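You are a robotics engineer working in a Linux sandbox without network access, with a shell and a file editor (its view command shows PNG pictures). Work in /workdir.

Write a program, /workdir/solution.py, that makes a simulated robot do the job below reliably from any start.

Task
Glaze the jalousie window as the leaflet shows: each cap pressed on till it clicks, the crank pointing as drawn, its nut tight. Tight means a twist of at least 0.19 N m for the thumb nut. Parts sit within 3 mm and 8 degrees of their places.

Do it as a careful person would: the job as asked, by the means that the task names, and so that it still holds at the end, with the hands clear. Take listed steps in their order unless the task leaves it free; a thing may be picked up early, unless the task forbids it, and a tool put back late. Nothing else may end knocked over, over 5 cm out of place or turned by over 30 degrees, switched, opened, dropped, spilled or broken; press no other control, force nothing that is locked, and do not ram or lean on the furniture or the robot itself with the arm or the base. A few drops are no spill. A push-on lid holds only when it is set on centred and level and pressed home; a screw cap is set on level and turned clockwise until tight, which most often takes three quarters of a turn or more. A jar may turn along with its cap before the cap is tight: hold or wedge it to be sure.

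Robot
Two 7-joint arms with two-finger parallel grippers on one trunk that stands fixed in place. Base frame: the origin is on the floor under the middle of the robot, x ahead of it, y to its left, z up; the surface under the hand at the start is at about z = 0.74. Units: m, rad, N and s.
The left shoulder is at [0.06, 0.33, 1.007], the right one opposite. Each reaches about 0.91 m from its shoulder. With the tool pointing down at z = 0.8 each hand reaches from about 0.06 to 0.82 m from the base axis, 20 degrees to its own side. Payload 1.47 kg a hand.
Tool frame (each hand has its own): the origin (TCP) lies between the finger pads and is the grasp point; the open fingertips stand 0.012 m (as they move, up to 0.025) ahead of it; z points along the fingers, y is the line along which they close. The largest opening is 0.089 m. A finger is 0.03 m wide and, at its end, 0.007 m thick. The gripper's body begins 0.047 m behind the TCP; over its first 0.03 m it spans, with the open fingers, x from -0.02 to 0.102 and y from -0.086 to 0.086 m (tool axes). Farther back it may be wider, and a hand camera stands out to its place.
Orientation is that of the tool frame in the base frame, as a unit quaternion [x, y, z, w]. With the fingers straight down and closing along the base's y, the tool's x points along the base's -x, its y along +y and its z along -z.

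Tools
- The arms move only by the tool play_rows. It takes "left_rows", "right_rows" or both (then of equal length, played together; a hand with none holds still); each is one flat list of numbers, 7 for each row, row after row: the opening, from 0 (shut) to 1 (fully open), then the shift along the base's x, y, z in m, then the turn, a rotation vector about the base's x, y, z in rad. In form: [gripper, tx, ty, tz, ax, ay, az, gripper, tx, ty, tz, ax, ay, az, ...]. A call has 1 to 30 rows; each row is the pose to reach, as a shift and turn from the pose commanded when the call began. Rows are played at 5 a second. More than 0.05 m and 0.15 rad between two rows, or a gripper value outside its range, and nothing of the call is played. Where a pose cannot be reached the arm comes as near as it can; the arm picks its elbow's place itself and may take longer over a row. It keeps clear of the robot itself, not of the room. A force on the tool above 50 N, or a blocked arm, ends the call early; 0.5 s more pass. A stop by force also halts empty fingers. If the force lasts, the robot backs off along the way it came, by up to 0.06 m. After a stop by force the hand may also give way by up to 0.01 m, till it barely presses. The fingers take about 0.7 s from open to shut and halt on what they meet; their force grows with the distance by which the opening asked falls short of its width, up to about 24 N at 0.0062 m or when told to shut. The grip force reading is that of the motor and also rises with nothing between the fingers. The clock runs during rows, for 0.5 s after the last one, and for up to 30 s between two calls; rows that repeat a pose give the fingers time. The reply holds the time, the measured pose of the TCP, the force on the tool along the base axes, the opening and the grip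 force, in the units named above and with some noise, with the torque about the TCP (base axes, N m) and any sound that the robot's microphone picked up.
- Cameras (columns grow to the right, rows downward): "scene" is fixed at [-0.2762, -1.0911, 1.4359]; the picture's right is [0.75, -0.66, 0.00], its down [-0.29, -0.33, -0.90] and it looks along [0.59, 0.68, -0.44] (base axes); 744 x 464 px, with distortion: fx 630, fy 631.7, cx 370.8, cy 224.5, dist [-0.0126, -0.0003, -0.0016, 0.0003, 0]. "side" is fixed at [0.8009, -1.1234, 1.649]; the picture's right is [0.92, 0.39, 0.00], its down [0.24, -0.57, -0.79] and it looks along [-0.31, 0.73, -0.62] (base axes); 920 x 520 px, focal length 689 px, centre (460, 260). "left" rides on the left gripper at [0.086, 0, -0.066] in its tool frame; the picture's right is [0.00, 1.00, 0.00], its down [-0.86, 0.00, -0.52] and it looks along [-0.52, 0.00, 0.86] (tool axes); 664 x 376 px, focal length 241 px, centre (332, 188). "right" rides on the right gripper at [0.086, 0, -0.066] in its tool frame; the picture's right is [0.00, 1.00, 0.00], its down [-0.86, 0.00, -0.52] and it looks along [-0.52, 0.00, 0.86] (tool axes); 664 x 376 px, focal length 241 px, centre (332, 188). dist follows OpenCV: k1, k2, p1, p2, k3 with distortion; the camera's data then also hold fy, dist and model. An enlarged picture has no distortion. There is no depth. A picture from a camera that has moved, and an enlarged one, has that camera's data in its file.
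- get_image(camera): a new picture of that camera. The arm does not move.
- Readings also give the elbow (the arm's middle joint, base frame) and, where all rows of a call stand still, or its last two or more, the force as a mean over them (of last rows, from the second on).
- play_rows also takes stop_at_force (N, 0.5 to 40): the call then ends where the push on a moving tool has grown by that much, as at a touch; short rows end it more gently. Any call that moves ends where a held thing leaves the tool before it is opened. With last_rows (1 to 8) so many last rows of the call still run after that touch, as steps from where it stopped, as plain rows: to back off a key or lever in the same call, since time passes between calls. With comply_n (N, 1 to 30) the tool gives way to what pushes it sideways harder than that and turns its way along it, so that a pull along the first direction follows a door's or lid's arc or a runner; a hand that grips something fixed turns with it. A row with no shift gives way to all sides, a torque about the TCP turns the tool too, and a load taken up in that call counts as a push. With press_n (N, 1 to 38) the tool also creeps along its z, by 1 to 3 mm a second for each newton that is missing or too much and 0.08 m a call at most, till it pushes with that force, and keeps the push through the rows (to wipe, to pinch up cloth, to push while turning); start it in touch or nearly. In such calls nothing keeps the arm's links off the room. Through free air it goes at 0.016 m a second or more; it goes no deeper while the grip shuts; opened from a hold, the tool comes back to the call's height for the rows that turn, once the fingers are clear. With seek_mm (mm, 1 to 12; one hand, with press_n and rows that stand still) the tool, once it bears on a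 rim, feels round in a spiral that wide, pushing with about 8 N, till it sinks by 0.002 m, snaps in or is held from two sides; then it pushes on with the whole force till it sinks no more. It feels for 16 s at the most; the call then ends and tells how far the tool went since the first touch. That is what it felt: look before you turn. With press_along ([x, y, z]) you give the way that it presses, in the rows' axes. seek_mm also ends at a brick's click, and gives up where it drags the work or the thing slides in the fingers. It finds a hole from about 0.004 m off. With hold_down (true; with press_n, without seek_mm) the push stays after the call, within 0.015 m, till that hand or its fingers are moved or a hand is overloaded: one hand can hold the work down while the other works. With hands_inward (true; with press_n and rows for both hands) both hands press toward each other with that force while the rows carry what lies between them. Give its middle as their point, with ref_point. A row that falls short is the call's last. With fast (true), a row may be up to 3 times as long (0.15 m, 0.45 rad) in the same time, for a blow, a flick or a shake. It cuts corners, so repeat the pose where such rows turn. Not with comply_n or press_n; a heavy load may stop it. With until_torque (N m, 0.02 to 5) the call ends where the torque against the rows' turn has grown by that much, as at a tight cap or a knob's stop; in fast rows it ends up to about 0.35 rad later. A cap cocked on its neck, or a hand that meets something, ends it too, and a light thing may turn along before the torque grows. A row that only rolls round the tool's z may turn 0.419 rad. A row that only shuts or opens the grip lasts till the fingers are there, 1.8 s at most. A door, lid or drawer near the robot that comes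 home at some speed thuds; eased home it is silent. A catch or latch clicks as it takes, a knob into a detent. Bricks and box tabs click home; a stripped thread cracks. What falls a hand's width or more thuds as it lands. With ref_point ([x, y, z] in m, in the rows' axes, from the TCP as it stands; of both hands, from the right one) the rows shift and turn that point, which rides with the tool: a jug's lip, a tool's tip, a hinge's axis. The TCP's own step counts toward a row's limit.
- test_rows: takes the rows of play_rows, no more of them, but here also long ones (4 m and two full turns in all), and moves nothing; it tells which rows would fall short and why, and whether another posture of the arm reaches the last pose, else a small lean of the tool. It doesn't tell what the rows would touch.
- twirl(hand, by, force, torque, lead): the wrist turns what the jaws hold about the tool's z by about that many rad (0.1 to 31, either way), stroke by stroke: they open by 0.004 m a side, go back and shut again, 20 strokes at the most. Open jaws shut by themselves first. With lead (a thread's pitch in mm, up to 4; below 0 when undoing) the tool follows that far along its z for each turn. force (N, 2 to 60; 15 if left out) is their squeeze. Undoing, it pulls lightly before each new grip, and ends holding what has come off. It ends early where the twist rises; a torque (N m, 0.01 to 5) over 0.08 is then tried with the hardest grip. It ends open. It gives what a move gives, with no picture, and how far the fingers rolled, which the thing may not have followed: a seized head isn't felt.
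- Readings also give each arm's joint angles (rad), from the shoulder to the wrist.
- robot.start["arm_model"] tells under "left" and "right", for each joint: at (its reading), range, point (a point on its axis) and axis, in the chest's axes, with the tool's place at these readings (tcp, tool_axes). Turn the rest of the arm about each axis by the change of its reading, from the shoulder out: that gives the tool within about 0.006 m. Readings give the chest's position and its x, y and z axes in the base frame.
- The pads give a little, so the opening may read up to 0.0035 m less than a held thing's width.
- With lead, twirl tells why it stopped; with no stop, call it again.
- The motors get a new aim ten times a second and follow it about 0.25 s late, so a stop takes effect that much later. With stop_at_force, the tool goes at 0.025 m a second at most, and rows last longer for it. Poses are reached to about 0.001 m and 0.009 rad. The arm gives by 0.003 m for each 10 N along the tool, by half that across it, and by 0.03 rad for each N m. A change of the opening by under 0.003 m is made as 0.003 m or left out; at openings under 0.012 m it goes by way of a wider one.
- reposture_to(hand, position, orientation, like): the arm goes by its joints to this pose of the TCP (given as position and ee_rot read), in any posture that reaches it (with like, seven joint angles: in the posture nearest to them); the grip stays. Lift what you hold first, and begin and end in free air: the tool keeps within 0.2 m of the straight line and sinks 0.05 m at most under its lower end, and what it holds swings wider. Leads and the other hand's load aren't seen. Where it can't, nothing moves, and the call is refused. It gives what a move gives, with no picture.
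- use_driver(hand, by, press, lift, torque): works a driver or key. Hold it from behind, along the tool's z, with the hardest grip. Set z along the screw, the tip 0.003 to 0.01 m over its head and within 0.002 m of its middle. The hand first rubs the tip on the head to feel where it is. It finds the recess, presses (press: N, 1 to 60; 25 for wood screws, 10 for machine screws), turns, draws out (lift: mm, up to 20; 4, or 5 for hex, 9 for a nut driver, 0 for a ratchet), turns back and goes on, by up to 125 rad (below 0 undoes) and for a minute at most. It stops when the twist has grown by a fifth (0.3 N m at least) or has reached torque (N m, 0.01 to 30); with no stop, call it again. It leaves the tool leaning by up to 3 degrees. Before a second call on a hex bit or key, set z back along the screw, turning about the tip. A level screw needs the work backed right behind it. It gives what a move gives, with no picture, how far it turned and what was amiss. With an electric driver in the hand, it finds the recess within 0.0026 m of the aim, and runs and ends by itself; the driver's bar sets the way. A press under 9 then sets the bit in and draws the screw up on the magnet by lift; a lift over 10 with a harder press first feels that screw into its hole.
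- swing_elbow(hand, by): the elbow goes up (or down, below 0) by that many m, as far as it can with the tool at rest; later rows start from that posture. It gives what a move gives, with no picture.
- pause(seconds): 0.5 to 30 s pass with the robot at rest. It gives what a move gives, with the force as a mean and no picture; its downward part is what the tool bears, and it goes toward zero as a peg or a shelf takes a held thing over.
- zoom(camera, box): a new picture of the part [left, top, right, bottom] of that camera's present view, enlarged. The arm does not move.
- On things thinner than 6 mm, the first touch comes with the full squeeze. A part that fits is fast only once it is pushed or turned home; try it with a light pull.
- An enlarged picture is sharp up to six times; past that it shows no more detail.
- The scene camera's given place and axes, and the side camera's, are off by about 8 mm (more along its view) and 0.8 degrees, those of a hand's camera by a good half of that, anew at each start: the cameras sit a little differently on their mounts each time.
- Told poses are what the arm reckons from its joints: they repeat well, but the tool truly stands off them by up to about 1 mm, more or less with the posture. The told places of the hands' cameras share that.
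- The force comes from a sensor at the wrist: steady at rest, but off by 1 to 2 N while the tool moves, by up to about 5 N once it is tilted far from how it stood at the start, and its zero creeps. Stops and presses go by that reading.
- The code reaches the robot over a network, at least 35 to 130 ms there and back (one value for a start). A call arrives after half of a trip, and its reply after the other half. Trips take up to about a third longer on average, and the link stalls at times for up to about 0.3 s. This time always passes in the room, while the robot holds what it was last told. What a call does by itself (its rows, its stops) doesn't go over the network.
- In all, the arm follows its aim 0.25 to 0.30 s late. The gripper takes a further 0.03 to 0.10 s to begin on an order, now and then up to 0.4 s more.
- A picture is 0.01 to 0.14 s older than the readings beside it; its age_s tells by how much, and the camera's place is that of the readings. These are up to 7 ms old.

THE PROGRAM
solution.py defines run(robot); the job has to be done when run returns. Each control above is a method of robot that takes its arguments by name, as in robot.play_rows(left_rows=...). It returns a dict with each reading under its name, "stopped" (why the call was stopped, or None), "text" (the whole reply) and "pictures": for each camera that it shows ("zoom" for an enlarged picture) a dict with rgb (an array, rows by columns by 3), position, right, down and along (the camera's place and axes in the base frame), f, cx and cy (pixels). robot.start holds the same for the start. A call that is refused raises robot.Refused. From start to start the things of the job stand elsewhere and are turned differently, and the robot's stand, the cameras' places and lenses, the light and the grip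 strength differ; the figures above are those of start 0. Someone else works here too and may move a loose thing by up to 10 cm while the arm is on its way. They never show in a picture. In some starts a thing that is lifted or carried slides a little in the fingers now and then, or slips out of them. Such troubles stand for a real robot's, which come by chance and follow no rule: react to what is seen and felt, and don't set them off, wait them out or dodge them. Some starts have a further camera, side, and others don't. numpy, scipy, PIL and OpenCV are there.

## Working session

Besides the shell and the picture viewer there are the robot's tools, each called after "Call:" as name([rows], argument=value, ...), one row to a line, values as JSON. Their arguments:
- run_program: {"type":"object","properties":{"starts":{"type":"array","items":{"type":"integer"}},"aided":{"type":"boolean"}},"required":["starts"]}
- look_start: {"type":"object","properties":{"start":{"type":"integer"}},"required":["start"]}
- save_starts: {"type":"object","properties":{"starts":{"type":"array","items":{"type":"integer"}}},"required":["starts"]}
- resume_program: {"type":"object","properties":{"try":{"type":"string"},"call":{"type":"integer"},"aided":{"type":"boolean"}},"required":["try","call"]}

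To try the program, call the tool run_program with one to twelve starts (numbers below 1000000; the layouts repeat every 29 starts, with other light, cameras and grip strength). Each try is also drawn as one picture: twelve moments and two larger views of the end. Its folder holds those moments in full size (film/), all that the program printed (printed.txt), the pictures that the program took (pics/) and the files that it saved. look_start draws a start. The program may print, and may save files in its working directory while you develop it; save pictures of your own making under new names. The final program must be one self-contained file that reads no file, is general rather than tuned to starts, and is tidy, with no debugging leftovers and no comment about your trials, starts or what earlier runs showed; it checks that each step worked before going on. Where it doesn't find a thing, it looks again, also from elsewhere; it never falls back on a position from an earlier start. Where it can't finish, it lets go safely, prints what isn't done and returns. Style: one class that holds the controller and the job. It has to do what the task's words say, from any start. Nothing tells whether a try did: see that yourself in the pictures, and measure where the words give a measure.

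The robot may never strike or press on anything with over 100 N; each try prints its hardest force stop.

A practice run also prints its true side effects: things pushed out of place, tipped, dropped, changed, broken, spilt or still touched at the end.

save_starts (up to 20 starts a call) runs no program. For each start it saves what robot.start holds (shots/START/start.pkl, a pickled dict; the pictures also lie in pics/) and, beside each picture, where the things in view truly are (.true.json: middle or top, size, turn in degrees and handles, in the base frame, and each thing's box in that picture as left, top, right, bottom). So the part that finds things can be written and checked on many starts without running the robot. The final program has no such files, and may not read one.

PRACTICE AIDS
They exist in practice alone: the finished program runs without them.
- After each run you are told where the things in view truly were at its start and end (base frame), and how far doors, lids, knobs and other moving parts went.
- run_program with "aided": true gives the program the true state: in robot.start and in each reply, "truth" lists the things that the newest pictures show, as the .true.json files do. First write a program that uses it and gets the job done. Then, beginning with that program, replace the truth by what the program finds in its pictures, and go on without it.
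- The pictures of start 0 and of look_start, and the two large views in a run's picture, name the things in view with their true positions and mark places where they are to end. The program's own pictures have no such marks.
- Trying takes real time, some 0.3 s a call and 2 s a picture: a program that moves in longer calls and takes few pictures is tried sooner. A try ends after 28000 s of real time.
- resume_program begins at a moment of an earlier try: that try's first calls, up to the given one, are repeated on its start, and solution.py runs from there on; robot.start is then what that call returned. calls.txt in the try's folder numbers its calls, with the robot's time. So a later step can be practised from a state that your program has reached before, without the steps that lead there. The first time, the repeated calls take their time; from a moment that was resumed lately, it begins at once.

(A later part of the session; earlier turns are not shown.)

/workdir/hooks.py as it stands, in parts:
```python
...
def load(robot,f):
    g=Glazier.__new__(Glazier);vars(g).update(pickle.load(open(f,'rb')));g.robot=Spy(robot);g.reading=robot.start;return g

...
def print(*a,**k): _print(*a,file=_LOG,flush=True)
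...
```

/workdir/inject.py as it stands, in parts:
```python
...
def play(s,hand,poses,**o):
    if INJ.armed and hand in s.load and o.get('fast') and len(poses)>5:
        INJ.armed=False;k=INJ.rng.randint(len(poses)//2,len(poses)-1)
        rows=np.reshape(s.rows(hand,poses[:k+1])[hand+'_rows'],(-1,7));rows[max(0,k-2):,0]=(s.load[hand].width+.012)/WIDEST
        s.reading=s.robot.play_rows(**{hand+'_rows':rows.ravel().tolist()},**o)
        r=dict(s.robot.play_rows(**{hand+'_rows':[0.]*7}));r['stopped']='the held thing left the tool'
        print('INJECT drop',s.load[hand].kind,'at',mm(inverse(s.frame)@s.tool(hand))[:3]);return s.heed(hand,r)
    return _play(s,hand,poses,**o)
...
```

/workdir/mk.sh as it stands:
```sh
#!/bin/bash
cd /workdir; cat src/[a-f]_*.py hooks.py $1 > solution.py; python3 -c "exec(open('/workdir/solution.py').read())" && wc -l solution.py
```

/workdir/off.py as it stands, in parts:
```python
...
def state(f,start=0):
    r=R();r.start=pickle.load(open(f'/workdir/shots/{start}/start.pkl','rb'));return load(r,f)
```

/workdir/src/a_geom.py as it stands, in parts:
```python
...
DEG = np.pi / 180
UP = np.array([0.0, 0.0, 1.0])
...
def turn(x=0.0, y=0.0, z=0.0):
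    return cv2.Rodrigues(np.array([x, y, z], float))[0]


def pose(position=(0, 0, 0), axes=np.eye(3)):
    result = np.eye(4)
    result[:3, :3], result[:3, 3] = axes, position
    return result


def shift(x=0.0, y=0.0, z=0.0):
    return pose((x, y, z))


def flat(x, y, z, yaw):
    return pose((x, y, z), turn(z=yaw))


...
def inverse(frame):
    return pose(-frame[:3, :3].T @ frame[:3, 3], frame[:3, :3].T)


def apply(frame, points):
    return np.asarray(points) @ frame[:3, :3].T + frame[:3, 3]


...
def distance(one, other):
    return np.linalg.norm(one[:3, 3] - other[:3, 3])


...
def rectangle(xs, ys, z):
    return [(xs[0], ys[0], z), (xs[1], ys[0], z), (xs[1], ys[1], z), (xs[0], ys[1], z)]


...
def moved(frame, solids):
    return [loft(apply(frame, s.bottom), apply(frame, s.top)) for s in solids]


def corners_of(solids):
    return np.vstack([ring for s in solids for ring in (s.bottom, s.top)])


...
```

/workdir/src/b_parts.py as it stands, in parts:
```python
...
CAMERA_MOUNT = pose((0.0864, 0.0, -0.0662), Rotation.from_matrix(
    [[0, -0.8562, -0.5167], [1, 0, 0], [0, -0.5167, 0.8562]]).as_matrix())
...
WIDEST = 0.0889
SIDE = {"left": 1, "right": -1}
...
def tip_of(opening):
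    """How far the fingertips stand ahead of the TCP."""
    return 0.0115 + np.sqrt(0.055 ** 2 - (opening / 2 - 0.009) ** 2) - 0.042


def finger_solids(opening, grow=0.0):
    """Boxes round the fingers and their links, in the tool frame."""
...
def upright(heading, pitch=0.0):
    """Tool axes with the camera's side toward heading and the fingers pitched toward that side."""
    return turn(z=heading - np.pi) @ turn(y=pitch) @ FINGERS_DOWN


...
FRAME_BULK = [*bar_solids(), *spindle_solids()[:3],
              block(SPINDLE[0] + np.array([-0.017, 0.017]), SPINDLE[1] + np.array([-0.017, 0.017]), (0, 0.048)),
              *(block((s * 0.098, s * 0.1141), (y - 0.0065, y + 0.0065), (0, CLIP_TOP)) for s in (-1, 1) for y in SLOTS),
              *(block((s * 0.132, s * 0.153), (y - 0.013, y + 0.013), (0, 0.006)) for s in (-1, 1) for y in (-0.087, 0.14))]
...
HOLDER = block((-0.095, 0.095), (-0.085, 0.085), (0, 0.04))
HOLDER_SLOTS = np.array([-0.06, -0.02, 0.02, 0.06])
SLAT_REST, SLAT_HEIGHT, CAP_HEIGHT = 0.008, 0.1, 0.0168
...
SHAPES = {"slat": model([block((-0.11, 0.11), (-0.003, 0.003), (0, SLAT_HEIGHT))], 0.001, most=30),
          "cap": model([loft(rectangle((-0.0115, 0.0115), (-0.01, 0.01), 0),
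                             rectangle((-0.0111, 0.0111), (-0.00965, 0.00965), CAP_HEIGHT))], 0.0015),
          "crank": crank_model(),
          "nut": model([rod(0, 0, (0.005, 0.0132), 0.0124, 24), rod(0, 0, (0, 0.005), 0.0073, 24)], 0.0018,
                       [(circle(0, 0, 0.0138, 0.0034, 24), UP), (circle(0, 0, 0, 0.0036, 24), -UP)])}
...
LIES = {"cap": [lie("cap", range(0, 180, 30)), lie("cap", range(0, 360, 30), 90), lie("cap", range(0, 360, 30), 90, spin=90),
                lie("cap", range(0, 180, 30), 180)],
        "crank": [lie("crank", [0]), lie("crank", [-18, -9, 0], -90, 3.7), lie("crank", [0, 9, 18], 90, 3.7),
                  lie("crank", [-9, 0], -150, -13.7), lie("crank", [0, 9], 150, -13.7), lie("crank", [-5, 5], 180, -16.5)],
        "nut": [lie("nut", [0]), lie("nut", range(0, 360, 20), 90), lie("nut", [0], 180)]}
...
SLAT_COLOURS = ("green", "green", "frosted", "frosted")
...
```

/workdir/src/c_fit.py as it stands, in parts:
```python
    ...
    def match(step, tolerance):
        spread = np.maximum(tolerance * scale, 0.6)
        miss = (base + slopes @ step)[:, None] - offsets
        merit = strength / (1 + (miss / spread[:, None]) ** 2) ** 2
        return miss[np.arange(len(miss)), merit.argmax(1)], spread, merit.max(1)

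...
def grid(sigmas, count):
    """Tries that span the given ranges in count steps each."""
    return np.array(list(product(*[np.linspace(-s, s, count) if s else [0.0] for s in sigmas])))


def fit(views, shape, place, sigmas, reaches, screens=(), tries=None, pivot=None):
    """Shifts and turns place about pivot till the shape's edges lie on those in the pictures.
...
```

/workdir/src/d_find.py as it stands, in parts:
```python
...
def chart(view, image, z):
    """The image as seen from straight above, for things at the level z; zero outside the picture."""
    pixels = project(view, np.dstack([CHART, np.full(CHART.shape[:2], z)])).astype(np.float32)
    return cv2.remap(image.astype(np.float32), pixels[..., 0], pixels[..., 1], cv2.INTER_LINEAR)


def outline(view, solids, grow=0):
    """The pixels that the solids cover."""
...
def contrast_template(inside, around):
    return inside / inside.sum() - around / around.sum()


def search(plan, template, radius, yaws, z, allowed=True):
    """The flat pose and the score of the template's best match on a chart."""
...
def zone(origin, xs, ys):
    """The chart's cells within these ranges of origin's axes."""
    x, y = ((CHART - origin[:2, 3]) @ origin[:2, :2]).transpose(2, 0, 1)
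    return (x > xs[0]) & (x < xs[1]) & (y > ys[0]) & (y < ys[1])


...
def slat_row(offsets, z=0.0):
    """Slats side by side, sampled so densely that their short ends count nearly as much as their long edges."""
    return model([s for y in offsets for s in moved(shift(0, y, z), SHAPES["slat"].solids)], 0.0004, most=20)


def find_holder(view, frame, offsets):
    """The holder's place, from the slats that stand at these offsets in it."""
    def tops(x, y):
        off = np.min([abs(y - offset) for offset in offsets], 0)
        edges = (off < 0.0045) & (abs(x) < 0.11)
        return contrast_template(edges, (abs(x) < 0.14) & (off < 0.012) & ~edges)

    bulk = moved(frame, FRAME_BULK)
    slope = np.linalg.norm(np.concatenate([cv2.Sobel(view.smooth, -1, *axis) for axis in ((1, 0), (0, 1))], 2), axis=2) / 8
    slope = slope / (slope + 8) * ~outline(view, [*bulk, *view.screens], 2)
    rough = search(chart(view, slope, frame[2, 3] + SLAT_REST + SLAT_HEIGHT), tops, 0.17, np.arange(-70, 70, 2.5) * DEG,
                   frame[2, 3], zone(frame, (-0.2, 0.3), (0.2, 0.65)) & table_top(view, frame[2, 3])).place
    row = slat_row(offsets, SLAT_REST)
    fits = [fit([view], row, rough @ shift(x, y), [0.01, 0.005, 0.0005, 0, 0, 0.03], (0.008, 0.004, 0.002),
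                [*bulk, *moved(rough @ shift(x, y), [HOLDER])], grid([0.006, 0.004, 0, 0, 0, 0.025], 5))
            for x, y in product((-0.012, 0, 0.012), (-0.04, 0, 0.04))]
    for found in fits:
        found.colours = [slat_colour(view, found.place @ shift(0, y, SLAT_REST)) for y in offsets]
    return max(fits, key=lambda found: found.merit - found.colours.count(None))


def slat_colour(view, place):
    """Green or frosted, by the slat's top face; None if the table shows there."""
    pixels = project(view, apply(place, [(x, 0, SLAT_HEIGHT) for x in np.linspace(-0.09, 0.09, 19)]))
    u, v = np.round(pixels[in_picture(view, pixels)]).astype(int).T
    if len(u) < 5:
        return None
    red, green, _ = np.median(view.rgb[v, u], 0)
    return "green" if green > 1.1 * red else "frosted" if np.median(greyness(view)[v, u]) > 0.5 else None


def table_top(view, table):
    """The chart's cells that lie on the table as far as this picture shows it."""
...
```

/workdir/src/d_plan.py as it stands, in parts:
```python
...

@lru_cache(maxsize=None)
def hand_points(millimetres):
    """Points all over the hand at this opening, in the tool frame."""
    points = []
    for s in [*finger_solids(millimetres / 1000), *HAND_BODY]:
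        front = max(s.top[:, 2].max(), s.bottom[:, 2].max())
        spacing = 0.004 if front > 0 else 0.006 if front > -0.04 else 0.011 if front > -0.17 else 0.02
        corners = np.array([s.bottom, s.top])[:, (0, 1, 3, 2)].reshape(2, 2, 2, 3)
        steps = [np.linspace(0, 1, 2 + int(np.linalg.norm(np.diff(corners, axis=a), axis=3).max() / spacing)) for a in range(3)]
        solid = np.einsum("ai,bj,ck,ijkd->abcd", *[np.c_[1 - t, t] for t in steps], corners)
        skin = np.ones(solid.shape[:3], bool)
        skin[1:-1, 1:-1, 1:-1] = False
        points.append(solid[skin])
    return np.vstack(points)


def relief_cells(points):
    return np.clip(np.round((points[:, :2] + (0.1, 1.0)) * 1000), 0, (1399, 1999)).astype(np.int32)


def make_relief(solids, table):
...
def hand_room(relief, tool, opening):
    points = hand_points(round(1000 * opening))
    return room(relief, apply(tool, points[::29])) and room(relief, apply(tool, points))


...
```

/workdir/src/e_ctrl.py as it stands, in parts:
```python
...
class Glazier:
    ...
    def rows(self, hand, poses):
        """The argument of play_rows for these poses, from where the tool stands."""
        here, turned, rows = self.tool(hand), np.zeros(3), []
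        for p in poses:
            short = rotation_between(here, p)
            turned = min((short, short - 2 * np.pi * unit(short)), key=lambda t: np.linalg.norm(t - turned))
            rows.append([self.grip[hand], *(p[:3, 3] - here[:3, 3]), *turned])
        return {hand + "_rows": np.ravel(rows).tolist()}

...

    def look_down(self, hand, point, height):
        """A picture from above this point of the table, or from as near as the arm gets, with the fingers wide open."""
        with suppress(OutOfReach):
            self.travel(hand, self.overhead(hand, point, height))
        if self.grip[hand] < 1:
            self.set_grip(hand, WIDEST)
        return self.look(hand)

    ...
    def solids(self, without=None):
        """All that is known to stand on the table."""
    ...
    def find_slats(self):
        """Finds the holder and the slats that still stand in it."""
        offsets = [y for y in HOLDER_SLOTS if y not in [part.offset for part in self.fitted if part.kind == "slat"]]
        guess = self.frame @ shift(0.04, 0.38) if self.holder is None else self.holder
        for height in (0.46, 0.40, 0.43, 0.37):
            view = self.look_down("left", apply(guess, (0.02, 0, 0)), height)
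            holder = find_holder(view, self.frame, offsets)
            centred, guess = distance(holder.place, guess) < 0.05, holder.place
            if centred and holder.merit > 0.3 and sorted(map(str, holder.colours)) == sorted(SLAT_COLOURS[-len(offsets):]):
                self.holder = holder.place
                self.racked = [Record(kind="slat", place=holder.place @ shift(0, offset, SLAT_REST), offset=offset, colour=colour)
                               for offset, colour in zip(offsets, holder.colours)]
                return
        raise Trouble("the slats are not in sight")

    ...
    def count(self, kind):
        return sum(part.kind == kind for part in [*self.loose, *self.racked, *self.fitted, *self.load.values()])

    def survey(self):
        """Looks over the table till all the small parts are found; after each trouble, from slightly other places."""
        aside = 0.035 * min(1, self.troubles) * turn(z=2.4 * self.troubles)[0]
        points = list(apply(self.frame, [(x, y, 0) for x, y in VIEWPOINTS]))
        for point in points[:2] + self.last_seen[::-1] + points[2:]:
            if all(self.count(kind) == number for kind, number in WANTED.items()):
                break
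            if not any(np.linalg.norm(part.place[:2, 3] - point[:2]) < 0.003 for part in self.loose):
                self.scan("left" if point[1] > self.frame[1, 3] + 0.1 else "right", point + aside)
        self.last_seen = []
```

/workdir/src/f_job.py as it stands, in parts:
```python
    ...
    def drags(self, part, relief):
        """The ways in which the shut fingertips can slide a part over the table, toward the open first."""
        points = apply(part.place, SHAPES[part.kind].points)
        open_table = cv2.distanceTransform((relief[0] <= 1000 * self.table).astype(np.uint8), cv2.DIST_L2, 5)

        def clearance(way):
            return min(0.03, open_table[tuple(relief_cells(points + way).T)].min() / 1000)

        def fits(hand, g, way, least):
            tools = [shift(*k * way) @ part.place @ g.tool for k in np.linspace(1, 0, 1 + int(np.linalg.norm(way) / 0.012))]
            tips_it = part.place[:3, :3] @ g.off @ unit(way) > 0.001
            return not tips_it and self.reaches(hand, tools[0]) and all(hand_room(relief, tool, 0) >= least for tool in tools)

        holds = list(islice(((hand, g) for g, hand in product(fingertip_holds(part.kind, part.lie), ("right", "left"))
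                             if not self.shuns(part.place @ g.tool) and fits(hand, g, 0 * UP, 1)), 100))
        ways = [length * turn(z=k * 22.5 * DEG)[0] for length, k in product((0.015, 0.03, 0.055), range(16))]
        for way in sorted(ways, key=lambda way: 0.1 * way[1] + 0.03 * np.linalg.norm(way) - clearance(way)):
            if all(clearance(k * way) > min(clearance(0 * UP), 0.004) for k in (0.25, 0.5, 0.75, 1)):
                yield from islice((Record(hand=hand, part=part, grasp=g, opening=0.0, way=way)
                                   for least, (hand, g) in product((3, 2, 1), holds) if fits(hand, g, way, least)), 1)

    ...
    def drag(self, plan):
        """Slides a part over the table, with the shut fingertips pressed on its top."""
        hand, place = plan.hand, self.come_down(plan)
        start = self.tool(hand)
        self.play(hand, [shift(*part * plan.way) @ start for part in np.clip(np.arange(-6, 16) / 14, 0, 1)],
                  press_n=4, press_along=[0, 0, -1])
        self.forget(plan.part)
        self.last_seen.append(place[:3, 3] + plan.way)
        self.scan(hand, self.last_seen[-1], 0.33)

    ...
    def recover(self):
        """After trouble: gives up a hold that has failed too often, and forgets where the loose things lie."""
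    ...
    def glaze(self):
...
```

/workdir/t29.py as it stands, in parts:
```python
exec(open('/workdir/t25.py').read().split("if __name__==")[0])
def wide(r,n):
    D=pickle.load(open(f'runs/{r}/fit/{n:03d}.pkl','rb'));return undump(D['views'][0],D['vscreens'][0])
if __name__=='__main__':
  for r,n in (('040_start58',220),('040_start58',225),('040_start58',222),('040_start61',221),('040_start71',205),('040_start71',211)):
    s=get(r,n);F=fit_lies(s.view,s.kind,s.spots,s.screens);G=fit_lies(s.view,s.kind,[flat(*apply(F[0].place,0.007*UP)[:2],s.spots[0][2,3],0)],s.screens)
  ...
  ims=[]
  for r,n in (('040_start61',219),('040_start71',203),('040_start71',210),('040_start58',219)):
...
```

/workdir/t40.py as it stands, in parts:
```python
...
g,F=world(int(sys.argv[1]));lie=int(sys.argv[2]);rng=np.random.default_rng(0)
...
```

View /workdir/v/a.png

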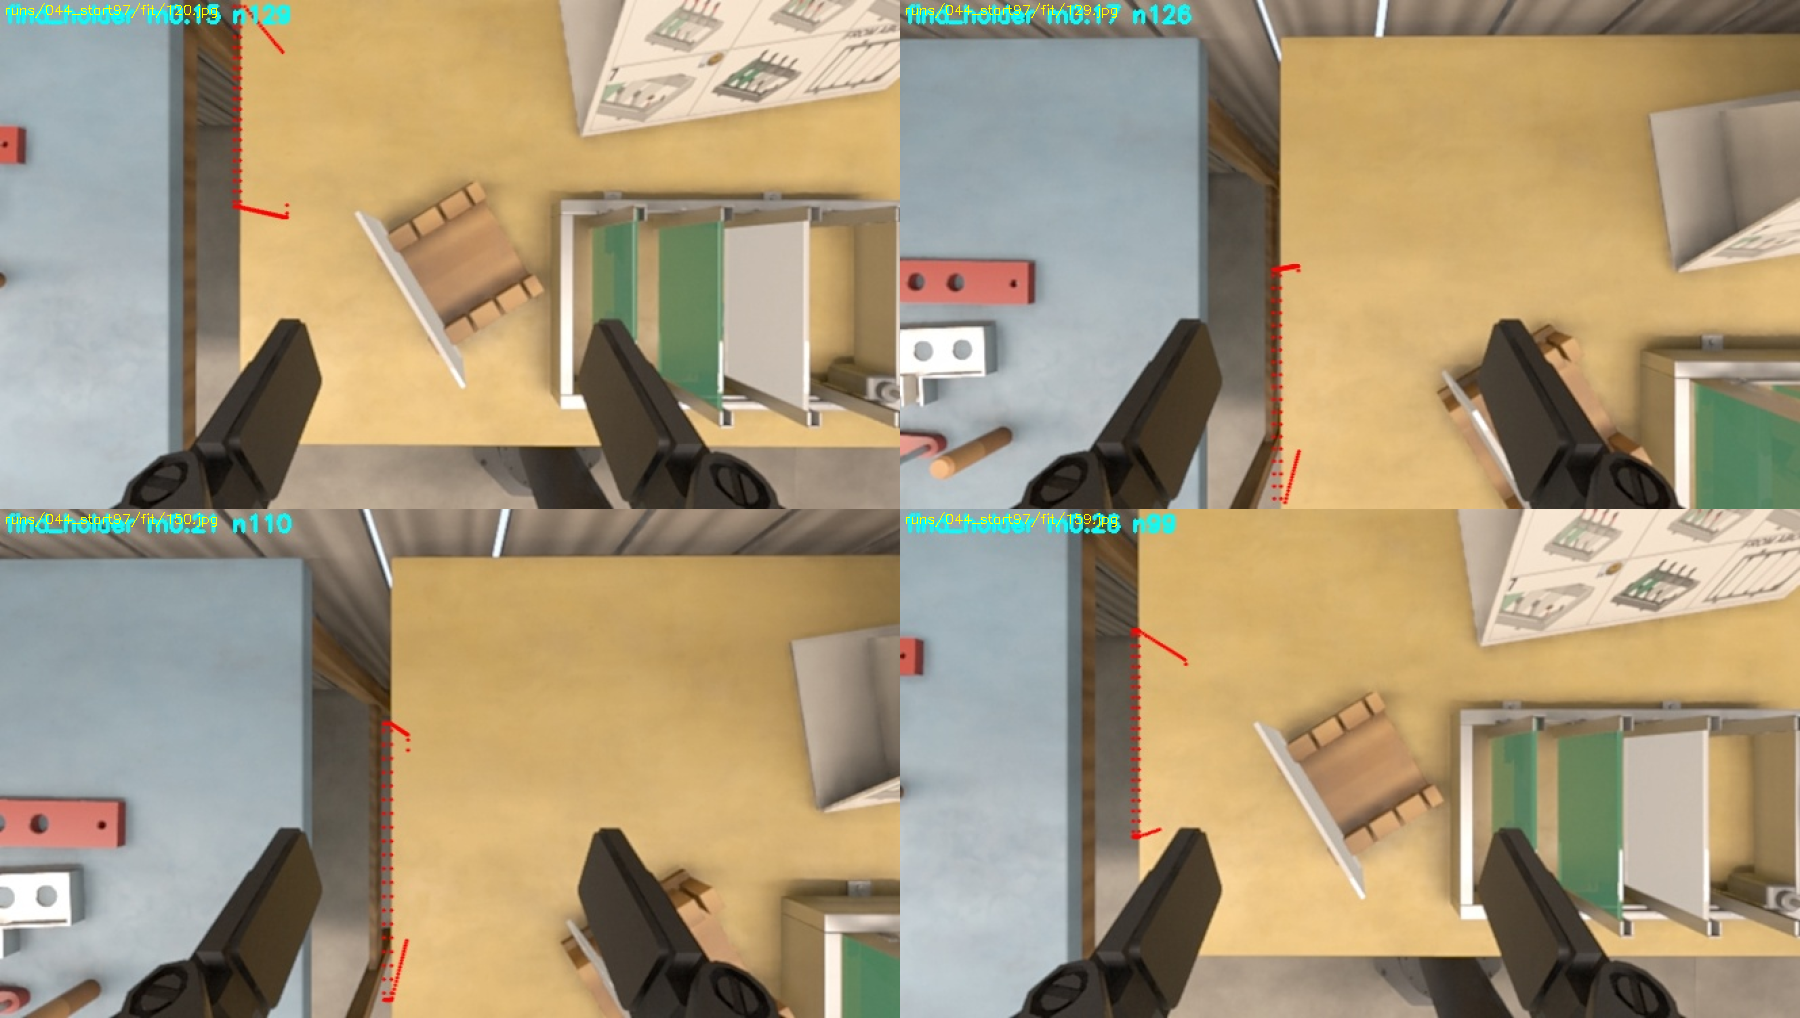

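```bash
cd /workdir; for d in runs/0[2-4][0-9]_*; do [ -f $d/log.txt ] && grep -H -A1 "left the tool" $d/log.txt | sed -e 's/; the commanded pose is now the measured one//' -e 's/play_rows//' -e 's/STOP stopped in//' -e 's/the held thing left the tool//' -e 's/runs.//' -e 's/.log.txt//' -e 's/  */ /g' | grep -v '^--' | paste - - | cut -c1-190; done; ls -d runs/0[2-4][0-9]_* | wc -l; W=170 ./lg runs/044_start92 | grep -B8 -A8 "does not sit"; W=170 ./lg runs/044_start96 | grep -B8 -A5 "does not reach"
```

```text
029_start6: [454] t=551.7 {'stop_at_force': 2.5} row 16 (right hand): []	029_start6-near cap 4: the cap slipped from the fingers
029_start7: [403] t=487.9 {'fast': True} row 16 (right hand): ['heard: thud']	029_start7-the crank: the crank slipped from the fingers
030_start39: [98] t=95.9 {'fast': False} row 1 (right hand): []	030_start39-clearing the frame: the cap slipped from the fingers
030_start39: [539] t=650.3 {'fast': True} row 10 (right hand): ['heard: thud']	030_start39-the crank: the crank slipped from the fingers
030_start41: [432] t=506.6 {'fast': True} row 1 (right hand): []	030_start41-the thumb nut: the nut slipped from the fingers
030_start43: [170] t=196.0 {'fast': False} row 4 (left hand): []	030_start43-slat 2: the slat slipped from the fingers
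034_start40: [307] t=421.0 {'fast': True} row 1 (right hand): []	034_start40-far cap 1: the cap slipped from the fingers
036_start29: [81] t=98.1 {'fast': True} row 6 (right hand): ['heard: thud']	036_start29-clearing the frame: the cap slipped from the fingers
036_start29: [344] t=453.3 {'fast': True} row 12 (right hand): ['heard: thud']	036_start29-near cap 1: the cap slipped from the fingers
036_start31: [90] t=104.5 {'fast': True} row 18 (right hand): ['heard: thud']	036_start31-clearing the frame: the cap slipped from the fingers
036_start32: [62] t=67.7 {'fast': False} row 1 (right hand): []	036_start32-clearing the frame: the crank slipped from the fingers
036_start33: [271] t=362.0 {'fast': False} row 1 (left hand): []	036_start33-far cap 1: the cap slipped from the fingers
040_start63: [150] t=219.0 {'stop_at_force': 2.5} row 6 (right hand): []	040_start63-clearing the frame: the cap slipped from the fingers
040_start63: [372] t=514.2 {'fast': True} row 8 (right hand): ['heard: thud']	040_start63-far cap 3: the cap slipped from the fingers
040_start63: [561] t=781.9 {'fast': True} row 4 (right hand): ['heard: thud, thud']	040_start63-near cap 4: the cap slipped from the fingers
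041_start7: [237] t=360.5 {'fast': True} row 1 (right hand): []	041_start7-tumble the crank slipped from the fingers
041_start7: [519] t=799.1 {'stop_at_force': 2.5} row 11 (right hand): []	041_start7-fetch crank: the crank slipped from the fingers
041_start7: [1059] t=1579.3 {'stop_at_force': 2.5} row 1 (right hand): []	041_start7-fetch crank: the crank slipped from the fingers
041_start7: [1097] t=1633.7 {'fast': False} row 1 (right hand): []	041_start7-fetch crank: the crank slipped from the fingers
042_start7: [278] t=410.0 {'fast': True} row 10 (right hand): ['heard: thud']	042_start7-fetch crank: the crank slipped from the fingers
042_start7: [594] t=863.8 {'fast': False} row 1 (right hand): []	042_start7-fetch crank: the crank slipped from the fingers
044_start88: [438] t=586.4 {'fast': True} row 6 (right hand): ['heard: thud']	044_start88-the crank: the crank slipped from the fingers
044_start88: [454] t=609.0 {'fast': True} row 9 (right hand): []	044_start88-the crank: the crank slipped from the fingers
044_start97: [80] t=108.9 {'fast': True} row 10 (right hand): ['heard: thud']	044_start97-clearing the frame: the cap slipped from the fingers
044_start97: [224] t=315.7 {'fast': False} row 4 (left hand): []	044_start97-slat 4: the slat slipped from the fingers
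044_start98: [299] t=427.8 {'fast': True} row 8 (right hand): ['heard: thud, thud']	044_start98-far cap 1: the cap slipped from the fingers
044_start98: [565] t=805.6 {'fast': True} row 7 (right hand): ['heard: thud']	044_start98-the crank: the crank slipped from the fingers
94
 [185] t=285.3 {f: 5} STOP row 9 force []
 [185] lower to -6.0 f5 -> 0.5 [0.1 -0.3 0.5 0.2 0.1 0.1] [-0.1, -1.7, -2.7] STOP
 fit#54 [186] sight_frame m0.24 n513 d [-0.1 -0.3 -0.9 -0. -0.1 -0. ]
 fit#55 [186] side m0.19 n58 d [0. 0. 1.4 0. 0.3 -0. ]
 fit#56 [186] side m0.14 n57 d [-0.1 -0. -8.6 0. 1.5 -0. ]
 fit#57 [186] side m0.19 n60 d [-0.1 0.1 11.8 0. -1.2 0. ]
 fit#58 [186] side m0.06 n75 d [1.3 -0. -3.9 0. -0.6 -0. ]
 fit#59 [186] side m0.09 n84 d [1.8 -0. -2.2 0. -0.2 -0. ]
slat 1: the slat does not sit in the fingers as it should
 fit#60 [194] sight_frame m0.36 n960 d [-0.8 0.4 0. -0.1 -0.1 -0.2]
 fit#61 [195] sight_frame m0.30 n825 d [-0.4 -0.2 0.3 -0. -0.2 0.1]
 fit#62 [195] side m0.36 n127 d [-0.3 0.4 0.2 0.1 -0.1 0. ]
 fit#63 [195] side m0.15 n127 d [-0.9 -0. -8.3 -0. -1.5 0. ]
 fit#64 [195] side m0.36 n127 d [-0.3 0.5 12.1 0.1 -0.1 0. ]
 fit#65 [195] side m0.26 n120 d [-0.3 0.1 -3.7 0. 0.2 0. ]
 fit#66 [195] side m0.18 n120 d [-0.4 0.2 7.4 0. -0.4 0. ]
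 fit#67 [197] sight_frame m0.30 n774 d [-0.3 -0.1 0.2 -0. -0.2 0. ]
--
 [461] lower to -4.0 f3 -> 1.5 [0.5 0. 1.5 0.2 0.3 0.1] [1.7, -0.3, -0.2] STOP
 fit#188 [464] confirm m0.28 n195 d [0.2 0.6 0.9 -0. 5.5 -0.1]
== the_crank: call 464 t=651 real=988
 take [464] ready nut lie 0 skew 0 floor 4 at [585.6 -248.1 -1.7] right cost 0.0 pitch 0 slide 0 w 25 open 39 head 13
 fit#189 [467] fit_lying m0.39 n104 d [-0.5 1.1 0.1 -0. 0. -3.4]
 lifted t= 662.1 24.7 24.0 [-0.4, 0.2, 0.5]
 fit#190 [475] sight_frame m0.34 n162 d [-0.3 -0.1 -0.6 -0. 0. -0. ]
 fit#191 [476] check_load m0.07 n104 d [0.8 -0. 0.1 0. 0. -0. ]
the thumb nut: the nut does not sit in the fingers as it should
 fit#192 [480] sight_frame m0.34 n162 d [-0.4 -0. -0.7 -0. 0. -0. ]
 fit#193 [481] check_load m0.13 n104 d [0.3 0. 0.1 -0. -0.3 0. ]
 fit#194 [481] aim m0.31 n54 d [-0.7 0. 0.1 0. -0. -0. ]
 [485] t=675.0 {f: 3} STOP row 8 force []
 [485] lower to -4.0 f3 -> 10.6 [-0. 0.2 10.6 0.2 0.1 -0.2] [-0.3, 0.8, 0.8] STOP
 [486] t=681.3 {'press_n': 6, 'seek_mm': 3, 'press_along': [0, 0, -1]} STOP stopped in row 8 (right hand): it sank and bears again, or is held from two sides; the command
 fit#195 [489] confirm m0.47 n104 d [0.1 -0. 5.9 0.1 2.1 -0. ]
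 [546] t=776.6 {'until_torque': 0.08} STOP stopped in row 8 (right hand): the torque grew by the amount asked; the commanded pose is now the measured one []
 [286] lower to -4.0 f3 -> 3.8 [0.3 -0.3 3.8 0.1 0.2 0.1] [-0.2, 0.0, 0.9] STOP
 [287] t=395.6 {'press_n': 16, 'seek_mm': 3, 'press_along': [0, 0, -1]} STOP stopped in row 8 (right hand): it sank and bears again, or is held from two sides; the comman
 fit#156 [290] confirm m0.60 n94 d [-0.1 0.8 2.1 0. -0.6 -0.3]
== far_cap_4: call 290 t=398 real=714
 take [290] ready cap lie 0 skew 0 floor 4 at [474.5 -372.3 103.5] right cost 0.6 pitch 20 slide 4 w 20 open 34 head -76
 fit#157 [293] fit_lying m0.50 n92 d [1.8 1.9 0.1 -0. -0. -1.4]
 lifted t= 409.1 20.0 27.8 [-0.2, 0.5, -0.5]
 [302] t=415.1 {'fast': True} ['right hand out of reach, approached as far as the arm can: row 6 (row 6: joint 1 at its end (1 is at the shoulder); short by 0.019 m and 0
near cap 1: the right hand does not reach where it should
 [303] test: right hand would fall short: row 1, 2, 3, 4 (row 1: joint 1 at its end (1 is at the shoulder); short by 0.032 m and 0.297 rad; another posture of the arm rea
 [305] REPOSTURE [-0.007, -0.447, -0.199, 2.225, -0.017, 1.009, -0.195]
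 fit#158 [308] sight_frame m0.42 n393 d [0.7 0.1 0.7 0. -0. 0. ]
 fit#159 [309] check_load m0.59 n79 d [0.4 -0.2 -0.1 -0. -0.5 0.1]
 fit#160 [309] aim m0.38 n162 d [0.1 -0. -0. 0. 0. 0. ]
```

```bash
cd /workdir; python3 - <<'E'
p='src/d_plan.py';s=open(p).read()
old=s[s.index('@lru_cache(maxsize=None)\ndef fingertip_holds'):]
new='''@lru_cache(maxsize=None)
def fingertip_holds(kind, index):
    """The ways to set the shut fingertips, or the tip of one open finger, just over a part's top, best first."""
    rest, spot = LIES[kind][index].place, 0.01 * (kind == "crank") * (1 if index else 2.4)
    top = apply(rest, corners_of(SHAPES[kind].solids[:1]))[:, 2].max()
    stances = [*product([0], (0, -20, 20, 40), (0, -18, 18)), *product((0, -0.03, 0.03), (-6, 6), [0]), (-0.03, 0, 0), (0.03, 0, 0)]
    holds = []
    for (face, pitch, roll), along, across in product(stances, (0, -0.5, 0.5, -1, 1), (0, -0.005, 0.005)):
        axes, opening = turn(x=roll * DEG) @ upright(0, pitch * DEG), 2 * abs(face)
        ends = (face, face + np.sign(face) * 0.006) if face else (-0.006, 0.006)
        tips = np.array(rectangle((-0.0135, 0.0135), ends, tip_of(opening))) @ axes.T
        lowest = tips[tips[:, 2] < tips[:, 2].min() + 0.003].mean(0)
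        off = np.array([0.005 * along, across, 0])
        local = pose(off * (3 if abs(pitch) < 10 else 1, 1, 1) + (top + 0.003) * UP - lowest, axes)
        holds += [Record(tool=inverse(rest) @ flat(spot, 0, 0, heading * DEG) @ local, opening=opening,
                         off=rest[:3, :3].T @ turn(z=heading * DEG) @ off,
                         cost=(abs(pitch) + 3 * abs(roll)) * DEG + 100 * np.linalg.norm(off) + 10 * opening)
                  for heading in range(0, 360, 15)]
    return sorted(holds, key=lambda g: g.cost)
'''
s=s.replace(old,new);open(p,'w').write(s)
p='src/f_job.py';s=open(p).read()
s=s.replace("all(hand_room(relief, tool, 0) >= least for tool in tools)","all(hand_room(relief, p, g.opening) >= least for p in tools)")
s=s.replace("grasp=g, opening=0.0, way=way","grasp=g, opening=g.opening, way=way")
s=s.replace("in which the shut fingertips can slide","in which the fingertips can slide").replace("with the shut fingertips pressed on its top","with the fingertips pressed on its top")
open(p,'w').write(s)
E
export OMP_NUM_THREADS=1 OPENBLAS_NUM_THREADS=1; time (timeout 560 python3 t40.py 0 0 > o0.txt &  timeout 560 python3 t40.py 3 1 > o1.txt; wait); cat o0.txt o1.txt
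```

```text
 0.101  .   .   .   .   .   .   .   .   .  
 0.090  .   .   g2  g2  g1  g1  g2  .   .  
 0.078  .   g2  g2  g1  g1  g2  g3  g2  g2 
 0.101  .   .   .   .   X0  .   .   .   .  
 0.090  .   g3  g2  g2  g1  g1  g3  .   .  
 0.078  .   g3  g2  g1  g1  g2  g2  g2  g2 
 0.060  g2  g2  g2  g0  g1  g1  g2  g2  .  
 0.030  g2  g2  g1  g1  g1  g0  g1  g1  .  
real	9m20.023s
user	18m24.453s
sys	0m0.367s
```

```bash
cd /workdir; python3 - <<'E'
p='src/d_find.py';s=open(p).read()
old=s[s.index('def find_holder'):s.index('def slat_colour')]
new='''def find_holder(view, frame, offsets, known=None):
    """The holder's place, from the slats that stand at these offsets in it; known is where it was last seen."""
    def tops(x, y):
        off = np.min([abs(y - offset) for offset in offsets], 0)
        edges = (off < 0.0045) & (abs(x) < 0.11)
        return contrast_template(edges, (abs(x) < 0.14) & (off < 0.012) & ~edges)

    bulk, level = moved(frame, FRAME_BULK), frame[2, 3] + SLAT_REST + SLAT_HEIGHT
    slope = np.linalg.norm(np.concatenate([cv2.Sobel(view.smooth, -1, *axis) for axis in ((1, 0), (0, 1))], 2), axis=2) / 8
    slope = slope / (slope + 8) * ~outline(view, [*bulk, *view.screens], 2)
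    inside = cv2.erode(table_top(view, level).astype(np.uint8), np.ones((5, 5)))
    rough = search(chart(view, slope, level) * inside, tops, 0.17, np.arange(-70, 70, 2.5) * DEG, frame[2, 3],
                   zone(frame, (-0.2, 0.3), (0.2, 0.65))).place
    guesses = [rough @ shift(x, y) for x, y in product((-0.012, 0, 0.012), (-0.04, 0, 0.04))] + [known] * (known is not None)
    row = slat_row(offsets, SLAT_REST)
    fits = [fit([view], row, guess, [0.01, 0.005, 0.0005, 0, 0, 0.03], (0.008, 0.004, 0.002),
                [*bulk, *moved(guess, [HOLDER])], grid([0.006, 0.004, 0, 0, 0, 0.025], 5)) for guess in guesses]
    for found in fits:
        found.colours = [slat_colour(view, found.place @ shift(0, y, SLAT_REST)) for y in offsets]
    return max(fits, key=lambda found: found.merit - found.colours.count(None))


'''
s=s.replace(old,new);open(p,'w').write(s)
p='src/e_ctrl.py';s=open(p).read()
s=s.replace("holder = find_holder(view, self.frame, offsets)\n            centred, guess = distance(holder.place, guess) < 0.05, holder.place\n",
"holder = find_holder(view, self.frame, offsets, self.holder)\n            centred, guess = distance(holder.place, guess) < 0.05, holder.place if holder.merit > 0.25 else guess\n")
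open(p,'w').write(s)
E
cat > t41.py <<'E'
"""find_holder regression on all logged views."""
exec(open('/workdir/t29.py').read().split("if __name__==")[0])
import os
cv2.setNumThreads(1)
for d in sorted(glob.glob('runs/0[34][0-9]_*'))[int(sys.argv[1])::2]:
    if not os.path.exists(d+'/clearing_the_frame.pkl'): continue
    S=pickle.load(open(d+'/clearing_the_frame.pkl','rb'));done=0;seen=set();out=[]
    for l in open(d+'/log.txt'):
        if l.startswith('== slat'): done+=1;S=pickle.load(open(d+f'/slat_{done}.pkl','rb'))
        m=re.match(r'\s+fit#(\d+) \[(\d+)\] find_holder',l)
        if m and m[2] not in seen and len(seen)<9:
            seen.add(m[2]);v=wide(d[5:],int(m[1]));off=[y for y in HOLDER_SLOTS if y not in [p.offset for p in S['fitted']]]
            if not off: continue
            h=find_holder(v,S['frame'],off);out.append(f"{len(off)}:m{h.merit:.2f} d{distance(h.place,S['holder'])*1e3:.0f}{'' if sorted(map(str,h.colours))==sorted(SLAT_COLOURS[-len(off):]) else ' COL'}")
    print(d[5:],*out,sep=' | ',flush=True)
E
export OMP_NUM_THREADS=1 OPENBLAS_NUM_THREADS=1; time (timeout 560 python3 t41.py 0 > o0.txt &  timeout 560 python3 t41.py 1 > o1.txt; wait); sort o0.txt o1.txt
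```

```text
Traceback (most recent call last):
Traceback (most recent call last):
  File "/workdir/t41.py", line 2, in <module>
    exec(open('/workdir/t29.py').read().split("if __name__==")[0])
    ~~~~^^^^^^^^^^^^^^^^^^^^^^^^^^^^^^^^^^^^^^^^^^^^^^^^^^^^^^^^^^
  File "<string>", line 1
    exec(open('/workdir/t25.py').read().split("
                                              ^
SyntaxError: unterminated string literal (detected at line 1)
  File "/workdir/t41.py", line 2, in <module>
    exec(open('/workdir/t29.py').read().split("if __name__==")[0])
    ~~~~^^^^^^^^^^^^^^^^^^^^^^^^^^^^^^^^^^^^^^^^^^^^^^^^^^^^^^^^^^
  File "<string>", line 1
    exec(open('/workdir/t25.py').read().split("
                                              ^
SyntaxError: unterminated string literal (detected at line 1)

real	0m0.054s
user	0m0.062s
sys	0m0.017s
```

```bash
cd /workdir; cat > lib.py <<'E'
import glob,pickle,time,sys,re,os,json
exec(''.join(open(f).read() for f in sorted(glob.glob('/workdir/src/[a-f]_*.py'))))
np.set_printoptions(precision=2,suppress=True,linewidth=200);cv2.setNumThreads(1)
def undump(d,vs=None):
    rgb=cv2.imdecode(d['rgb'],1);tool=d['told']@inverse(CAMERA_MOUNT)
    return Record(rgb=rgb,smooth=cv2.GaussianBlur(np.sqrt(255.0*rgb.astype(np.float32)),(0,0),0.8),told=d['told'],camera=d['camera'],tool=tool,f=d['f'],centre=d['centre'],opening=d['opening'],screens=moved(tool,finger_solids(d['opening'],.003)) if vs is None else vs)
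def raw(r,n): return pickle.load(open(f'/workdir/runs/{r}/fit/{n:03d}.pkl','rb'))
def get(r,n):
    D=raw(r,n);return Record(**{**D,'view':undump(D['view'],D['vscreens'])})
def wide(r,n):
    D=raw(r,n);return undump(D['views'][0],D['vscreens'][0])
E
sed -i "2s/.*/exec(open('\/workdir\/lib.py').read())/" t41.py
export OMP_NUM_THREADS=1 OPENBLAS_NUM_THREADS=1; time (timeout 560 python3 t41.py 0 > o0.txt &  timeout 560 python3 t41.py 1 > o1.txt; wait); sort o0.txt o1.txt
```

```text
030_start29 | 4:m0.42 d0
030_start30 | 4:m0.57 d1 | 4:m0.43 d0
030_start32 | 4:m0.19 d97 | 4:m0.21 d66 | 4:m0.22 d77 | 4:m0.46 d0
030_start33 | 4:m0.40 d0 | 4:m0.33 d1 | 4:m0.36 d0
030_start36 | 4:m0.26 d32 | 4:m0.21 d43 | 4:m0.24 d58 | 4:m0.22 d50 | 4:m0.21 d35 | 4:m0.22 d52 | 4:m0.21 d51
030_start37 | 4:m0.51 d0 | 4:m0.44 d0 | 4:m0.43 d0 | 4:m0.44 d0 | 4:m0.44 d0
030_start38 | 4:m0.25 d41 | 4:m0.22 d51
030_start39 | 4:m0.53 d1 | 4:m0.48 d0 | 4:m0.48 d0
030_start40 | 4:m0.45 d1 | 4:m0.43 d0
030_start41 | 4:m0.20 d86 | 4:m0.43 d0
030_start42 | 4:m0.13 d101 | 4:m0.18 d72
030_start43 | 4:m0.34 d0 | 4:m0.35 d0 | 3:m0.41 d1 | 3:m0.08 d198 COL | 3:m0.45 d0 | 3:m0.19 d26 | 3:m0.41 d1 | 3:m0.12 d113 COL | 3:m0.44 d0
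034_start33 | 4:m0.39 d1 | 4:m0.40 d0
034_start35 | 4:m0.47 d1 | 4:m0.43 d0 | 4:m0.40 d0
034_start37 | 4:m0.47 d0 | 4:m0.47 d0 | 4:m0.44 d0 | 4:m0.47 d0 | 4:m0.41 d0
034_start40 | 4:m0.48 d0 | 4:m0.46 d0
034_start41 | 4:m0.19 d110 | 4:m0.26 d8 | 4:m0.25 d43
034_start43 | 4:m0.37 d0
036_start29 | 4:m0.43 d1 | 4:m0.40 d0
036_start30 | 4:m0.56 d0 | 4:m0.46 d0
036_start31 | 4:m0.21 d90 | 4:m0.23 d51 | 4:m0.29 d11
036_start32 | 4:m0.18 d97 | 4:m0.21 d57 | 4:m0.21 d72
036_start33 | 4:m0.45 d1 | 4:m0.39 d0
036_start34 | 4:m0.49 d0
036_start36 | 4:m0.26 d61 COL | 4:m0.22 d23
036_start39 | 4:m0.54 d0 | 4:m0.48 d0
036_start40 | 4:m0.47 d0 | 4:m0.46 d0 | 4:m0.43 d0
040_start58 | 4:m0.40 d0
040_start59 | 4:m0.51 d1 | 4:m0.43 d0 | 4:m0.44 d0
040_start60 | 4:m0.25 d11 | 4:m0.38 d0
040_start61 | 4:m0.42 d1 | 4:m0.42 d0 | 4:m0.40 d0
040_start63 | 4:m0.44 d0 | 4:m0.40 d0
040_start66 | 4:m0.48 d0 | 4:m0.48 d0
040_start69 | 4:m0.49 d0 | 4:m0.44 d0
040_start71 | 4:m0.44 d0 | 4:m0.42 d0
043_start58 | 4:m0.30 d18
043_start59 | 4:m0.52 d0 | 4:m0.43 d0
043_start60 | 4:m0.25 d10 | 4:m0.36 d0
043_start61 | 4:m0.37 d1 | 4:m0.37 d0
043_start62 | 4:m0.44 d1 | 4:m0.40 d0 | 4:m0.41 d0
043_start64 | 4:m0.48 d1 | 4:m0.45 d0
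043_start69 | 4:m0.50 d0 | 4:m0.45 d0
043_start71 | 4:m0.42 d1 | 4:m0.42 d0
044_start87 | 4:m0.44 d0
044_start88 | 4:m0.36 d1 | 4:m0.30 d1 | 4:m0.28 d1 | 4:m0.30 d0
044_start89 | 4:m0.19 d97 | 4:m0.48 d0
044_start90 | 4:m0.39 d0 | 4:m0.39 d0
044_start91 | 4:m0.57 d0 | 4:m0.50 d0
044_start92 | 4:m0.49 d0
044_start93 | 4:m0.45 d0 | 4:m0.49 d0
044_start94 | 4:m0.27 d33 | 4:m0.24 d50
044_start95 | 4:m0.43 d0 | 4:m0.40 d0
044_start96 | 4:m0.46 d0 | 4:m0.46 d0
044_start97 | 4:m0.44 d1 | 4:m0.33 d0 | 1:m0.51 d5 | 1:m0.15 d271 | 1:m0.20 d268 | 1:m0.14 d276 | 1:m0.53 d5 | 1:m0.24 d238 | 1:m0.14 d291
044_start98 | 4:m0.48 d0 | 4:m0.44 d0
real	1m42.866s
user	3m18.465s
sys	0m1.685s
```

```bash
cd /workdir; python3 - <<'E'
p='src/d_find.py';s=open(p).read()
old=s[s.index('    bulk, level = moved(frame, FRAME_BULK)'):s.index('    row = slat_row(offsets, SLAT_REST)')]
new='''    bulk = moved(frame, FRAME_BULK)
    slope = np.linalg.norm(np.concatenate([cv2.Sobel(view.smooth, -1, *axis) for axis in ((1, 0), (0, 1))], 2), axis=2) / 8
    plan = chart(view, slope / (slope + 8) * ~outline(view, [*bulk, *view.screens], 2), frame[2, 3] + SLAT_REST + SLAT_HEIGHT)
    allowed = zone(frame, (-0.2, 0.3), (0.2, 0.65)) & table_top(view, frame[2, 3])
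    guesses = [] if known is None else [known]
    for _ in range(3):
        rough = search(plan, tops, 0.17, np.arange(-70, 70, 2.5) * DEG, frame[2, 3], allowed).place
        guesses += [rough @ shift(x, y) for x, y in product((-0.012, 0, 0.012), (-0.04, 0, 0.04))]
        allowed &= ~zone(rough, (-0.25, 0.25), (-0.05, 0.05))
'''
s=s.replace(old,new);open(p,'w').write(s)
E
export OMP_NUM_THREADS=1 OPENBLAS_NUM_THREADS=1; time (timeout 570 python3 t41.py 0 > o0.txt &  timeout 570 python3 t41.py 1 > o1.txt; wait); sort o0.txt o1.txt | grep -E 'm0\.[012]|m0\.3[0-3]|d[2-9]|d[0-9][0-9]|COL'; cat o0.txt o1.txt | wc -l
```

```text
030_start33 | 4:m0.40 d0 | 4:m0.33 d1 | 4:m0.36 d0
030_start38 | 4:m0.25 d41 | 4:m0.31 d0
030_start43 | 4:m0.34 d0 | 4:m0.35 d0 | 3:m0.41 d1 | 3:m0.49 d1 | 3:m0.45 d0 | 3:m0.22 d18 | 3:m0.41 d1 | 3:m0.52 d0 | 3:m0.44 d0
044_start88 | 4:m0.36 d1 | 4:m0.30 d1 | 4:m0.28 d1 | 4:m0.31 d0
044_start97 | 4:m0.44 d1 | 4:m0.33 d0 | 1:m0.51 d5 | 1:m0.30 d377 COL | 1:m0.20 d268 | 1:m0.27 d383 COL | 1:m0.53 d5 | 1:m0.24 d246 | 1:m0.29 d377 COL
55
real	5m5.190s
user	9m39.769s
sys	0m2.663s
```

```bash
cd /workdir; python3 - <<'E'
p='src/d_find.py';s=open(p).read()
s=s.replace('''def find_holder(view, frame, offsets, known=None):
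    """The holder's place, from the slats that stand at these offsets in it; known is where it was last seen."""''','''def find_holder(view, frame, offsets, expected):
    """The holder's place, be it the expected one or not, from the slats that stand at these offsets in it."""''')
s=s.replace("guesses = [] if known is None else [known]","guesses = [expected]")
open(p,'w').write(s)
p='src/e_ctrl.py';s=open(p).read()
old=s[s.index("            holder = find_holder(view, self.frame, offsets, self.holder)"):s.index("                self.holder = holder.place")]
new='''            holder = find_holder(view, self.frame, offsets, guess)
            if holder.merit < 0.2 or sorted(map(str, holder.colours)) != sorted(SLAT_COLOURS[-len(offsets):]):
                continue
            as_expected, guess = distance(holder.place, guess) < (0.05 if holder.merit > 0.32 else 0.003), holder.place
            if as_expected:
'''
s=s.replace(old,new)
s=s.replace('''        guess = self.frame @ shift(0.04, 0.38) if self.holder is None else self.holder
        for height in (0.46, 0.40, 0.43, 0.37):
            view = self.look_down("left", apply(guess, (0.02, 0, 0)), height)
''','''        guess = self.frame @ shift(0.04, 0.38) if self.holder is None else self.holder
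        for x, y, height in ((0.02, 0, 0.46), (0.02, 0, 0.4), (-0.06, 0.03, 0.43), (0.06, -0.03, 0.43), (0, 0.06, 0.37)):
            view = self.look_down("left", apply(guess, (x, y, 0)) + self.aside(), height)
''')
s=s.replace('''        """Looks over the table till all the small parts are found; after each trouble, from slightly other places."""
        aside = 0.035 * min(1, self.troubles) * turn(z=2.4 * self.troubles)[0]
''','''        """Looks over the table till all the small parts are found."""
''').replace("point + aside)","point + self.aside())")
s=s.replace('''    def look_down(self, hand, point, height):''','''    def aside(self):
        """A step by which the viewpoints move after each trouble, so that things are seen from elsewhere."""
        return 0.035 * min(1, self.troubles) * turn(z=2.4 * self.troubles)[0]

    def look_down(self, hand, point, height):''')
open(p,'w').write(s)
E
sed -i "s/h=find_holder(v,S\['frame'\],off)/h=find_holder(v,S['frame'],off,S['frame']@shift(.04,.38))/" t41.py
sed -n '/def find_slats/,/raise Trouble/p' src/e_ctrl.py
cat > res.py <<'E'
CK={(0,):None}
@guarded
def run(robot):
    g=load(robot,'/workdir/ck.pkl');first=open('/workdir/ck.txt').read().strip()
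    old=Glazier.attempt;state=Record(on=False)
    def attempt(s,task,step):
        state.on|=task==first
        if not state.on: return True
        return old(s,task,step)
    Glazier.attempt=attempt
    g.grip={h:1. if g.opening(h)>.08 else g.opening(h)/WIDEST for h in SIDE}
    if 'LOST' in globals(): g.recover()
    g.glaze()
_scan9=Glazier.scan
def scan(s,*a,**k):
    if s.reading['t']>1700: raise SystemError('too long')
    return _scan9(s,*a,**k)
Glazier.scan=scan
LOST=1
E
cp runs/044_start97/slat_3.pkl ck.pkl; echo "slat 4" > ck.txt; ./mk.sh res.py; sed -n '222,226p' runs/044_start97/calls.txt
```

```text
    def find_slats(self):
        """Finds the holder and the slats that still stand in it."""
        offsets = [y for y in HOLDER_SLOTS if y not in [part.offset for part in self.fitted if part.kind == "slat"]]
        guess = self.frame @ shift(0.04, 0.38) if self.holder is None else self.holder
        for x, y, height in ((0.02, 0, 0.46), (0.02, 0, 0.4), (-0.06, 0.03, 0.43), (0.06, -0.03, 0.43), (0, 0.06, 0.37)):
            view = self.look_down("left", apply(guess, (x, y, 0)) + self.aside(), height)
            holder = find_holder(view, self.frame, offsets, guess)
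            if holder.merit < 0.2 or sorted(map(str, holder.colours)) != sorted(SLAT_COLOURS[-len(offsets):]):
                continue
            as_expected, guess = distance(holder.place, guess) < (0.05 if holder.merit > 0.32 else 0.003), holder.place
            if as_expected:
                self.holder = holder.place
                self.racked = [Record(kind="slat", place=holder.place @ shift(0, offset, SLAT_REST), offset=offset, colour=colour)
                               for offset, colour in zip(offsets, holder.colours)]
                return
        raise Trouble("the slats are not in sight")
1921 solution.py
222 313.2 s play_rows
223 314.2 s play_rows
224 315.7 s play_rows
225 316.7 s play_rows
226 318.9 s play_rows
```

```bash
cd /workdir; cat > res.py <<'E'
@guarded
def run(robot):
    f,first,last=next(l.strip().split('|')[1:] for l in open('/workdir/ck.txt') if abs(float(l.split('|')[0])-robot.start['t'])<1)
    g=load(robot,'/workdir/runs/'+f+'.pkl');old=Glazier.attempt;state=Record(on=False)
    def attempt(s,task,step):
        state.on|=task==first
        if not state.on: return True
        return old(s,task,step) and task!=last
    Glazier.attempt=attempt
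    g.recover();g.glaze()
_scan9=Glazier.scan
def scan(s,*a,**k):
    if s.reading['t']>1400: raise SystemError('too long')
    return _scan9(s,*a,**k)
Glazier.scan=scan
E
cat > ck.txt <<'E'
304|044_start97/slat_3|slat 4|slat 4
562|043_start58/near_cap_3|near cap 4|near cap 4
556|043_start60/near_cap_3|near cap 4|near cap 4
E
./mk.sh res.py
```

```text
1917 solution.py
```

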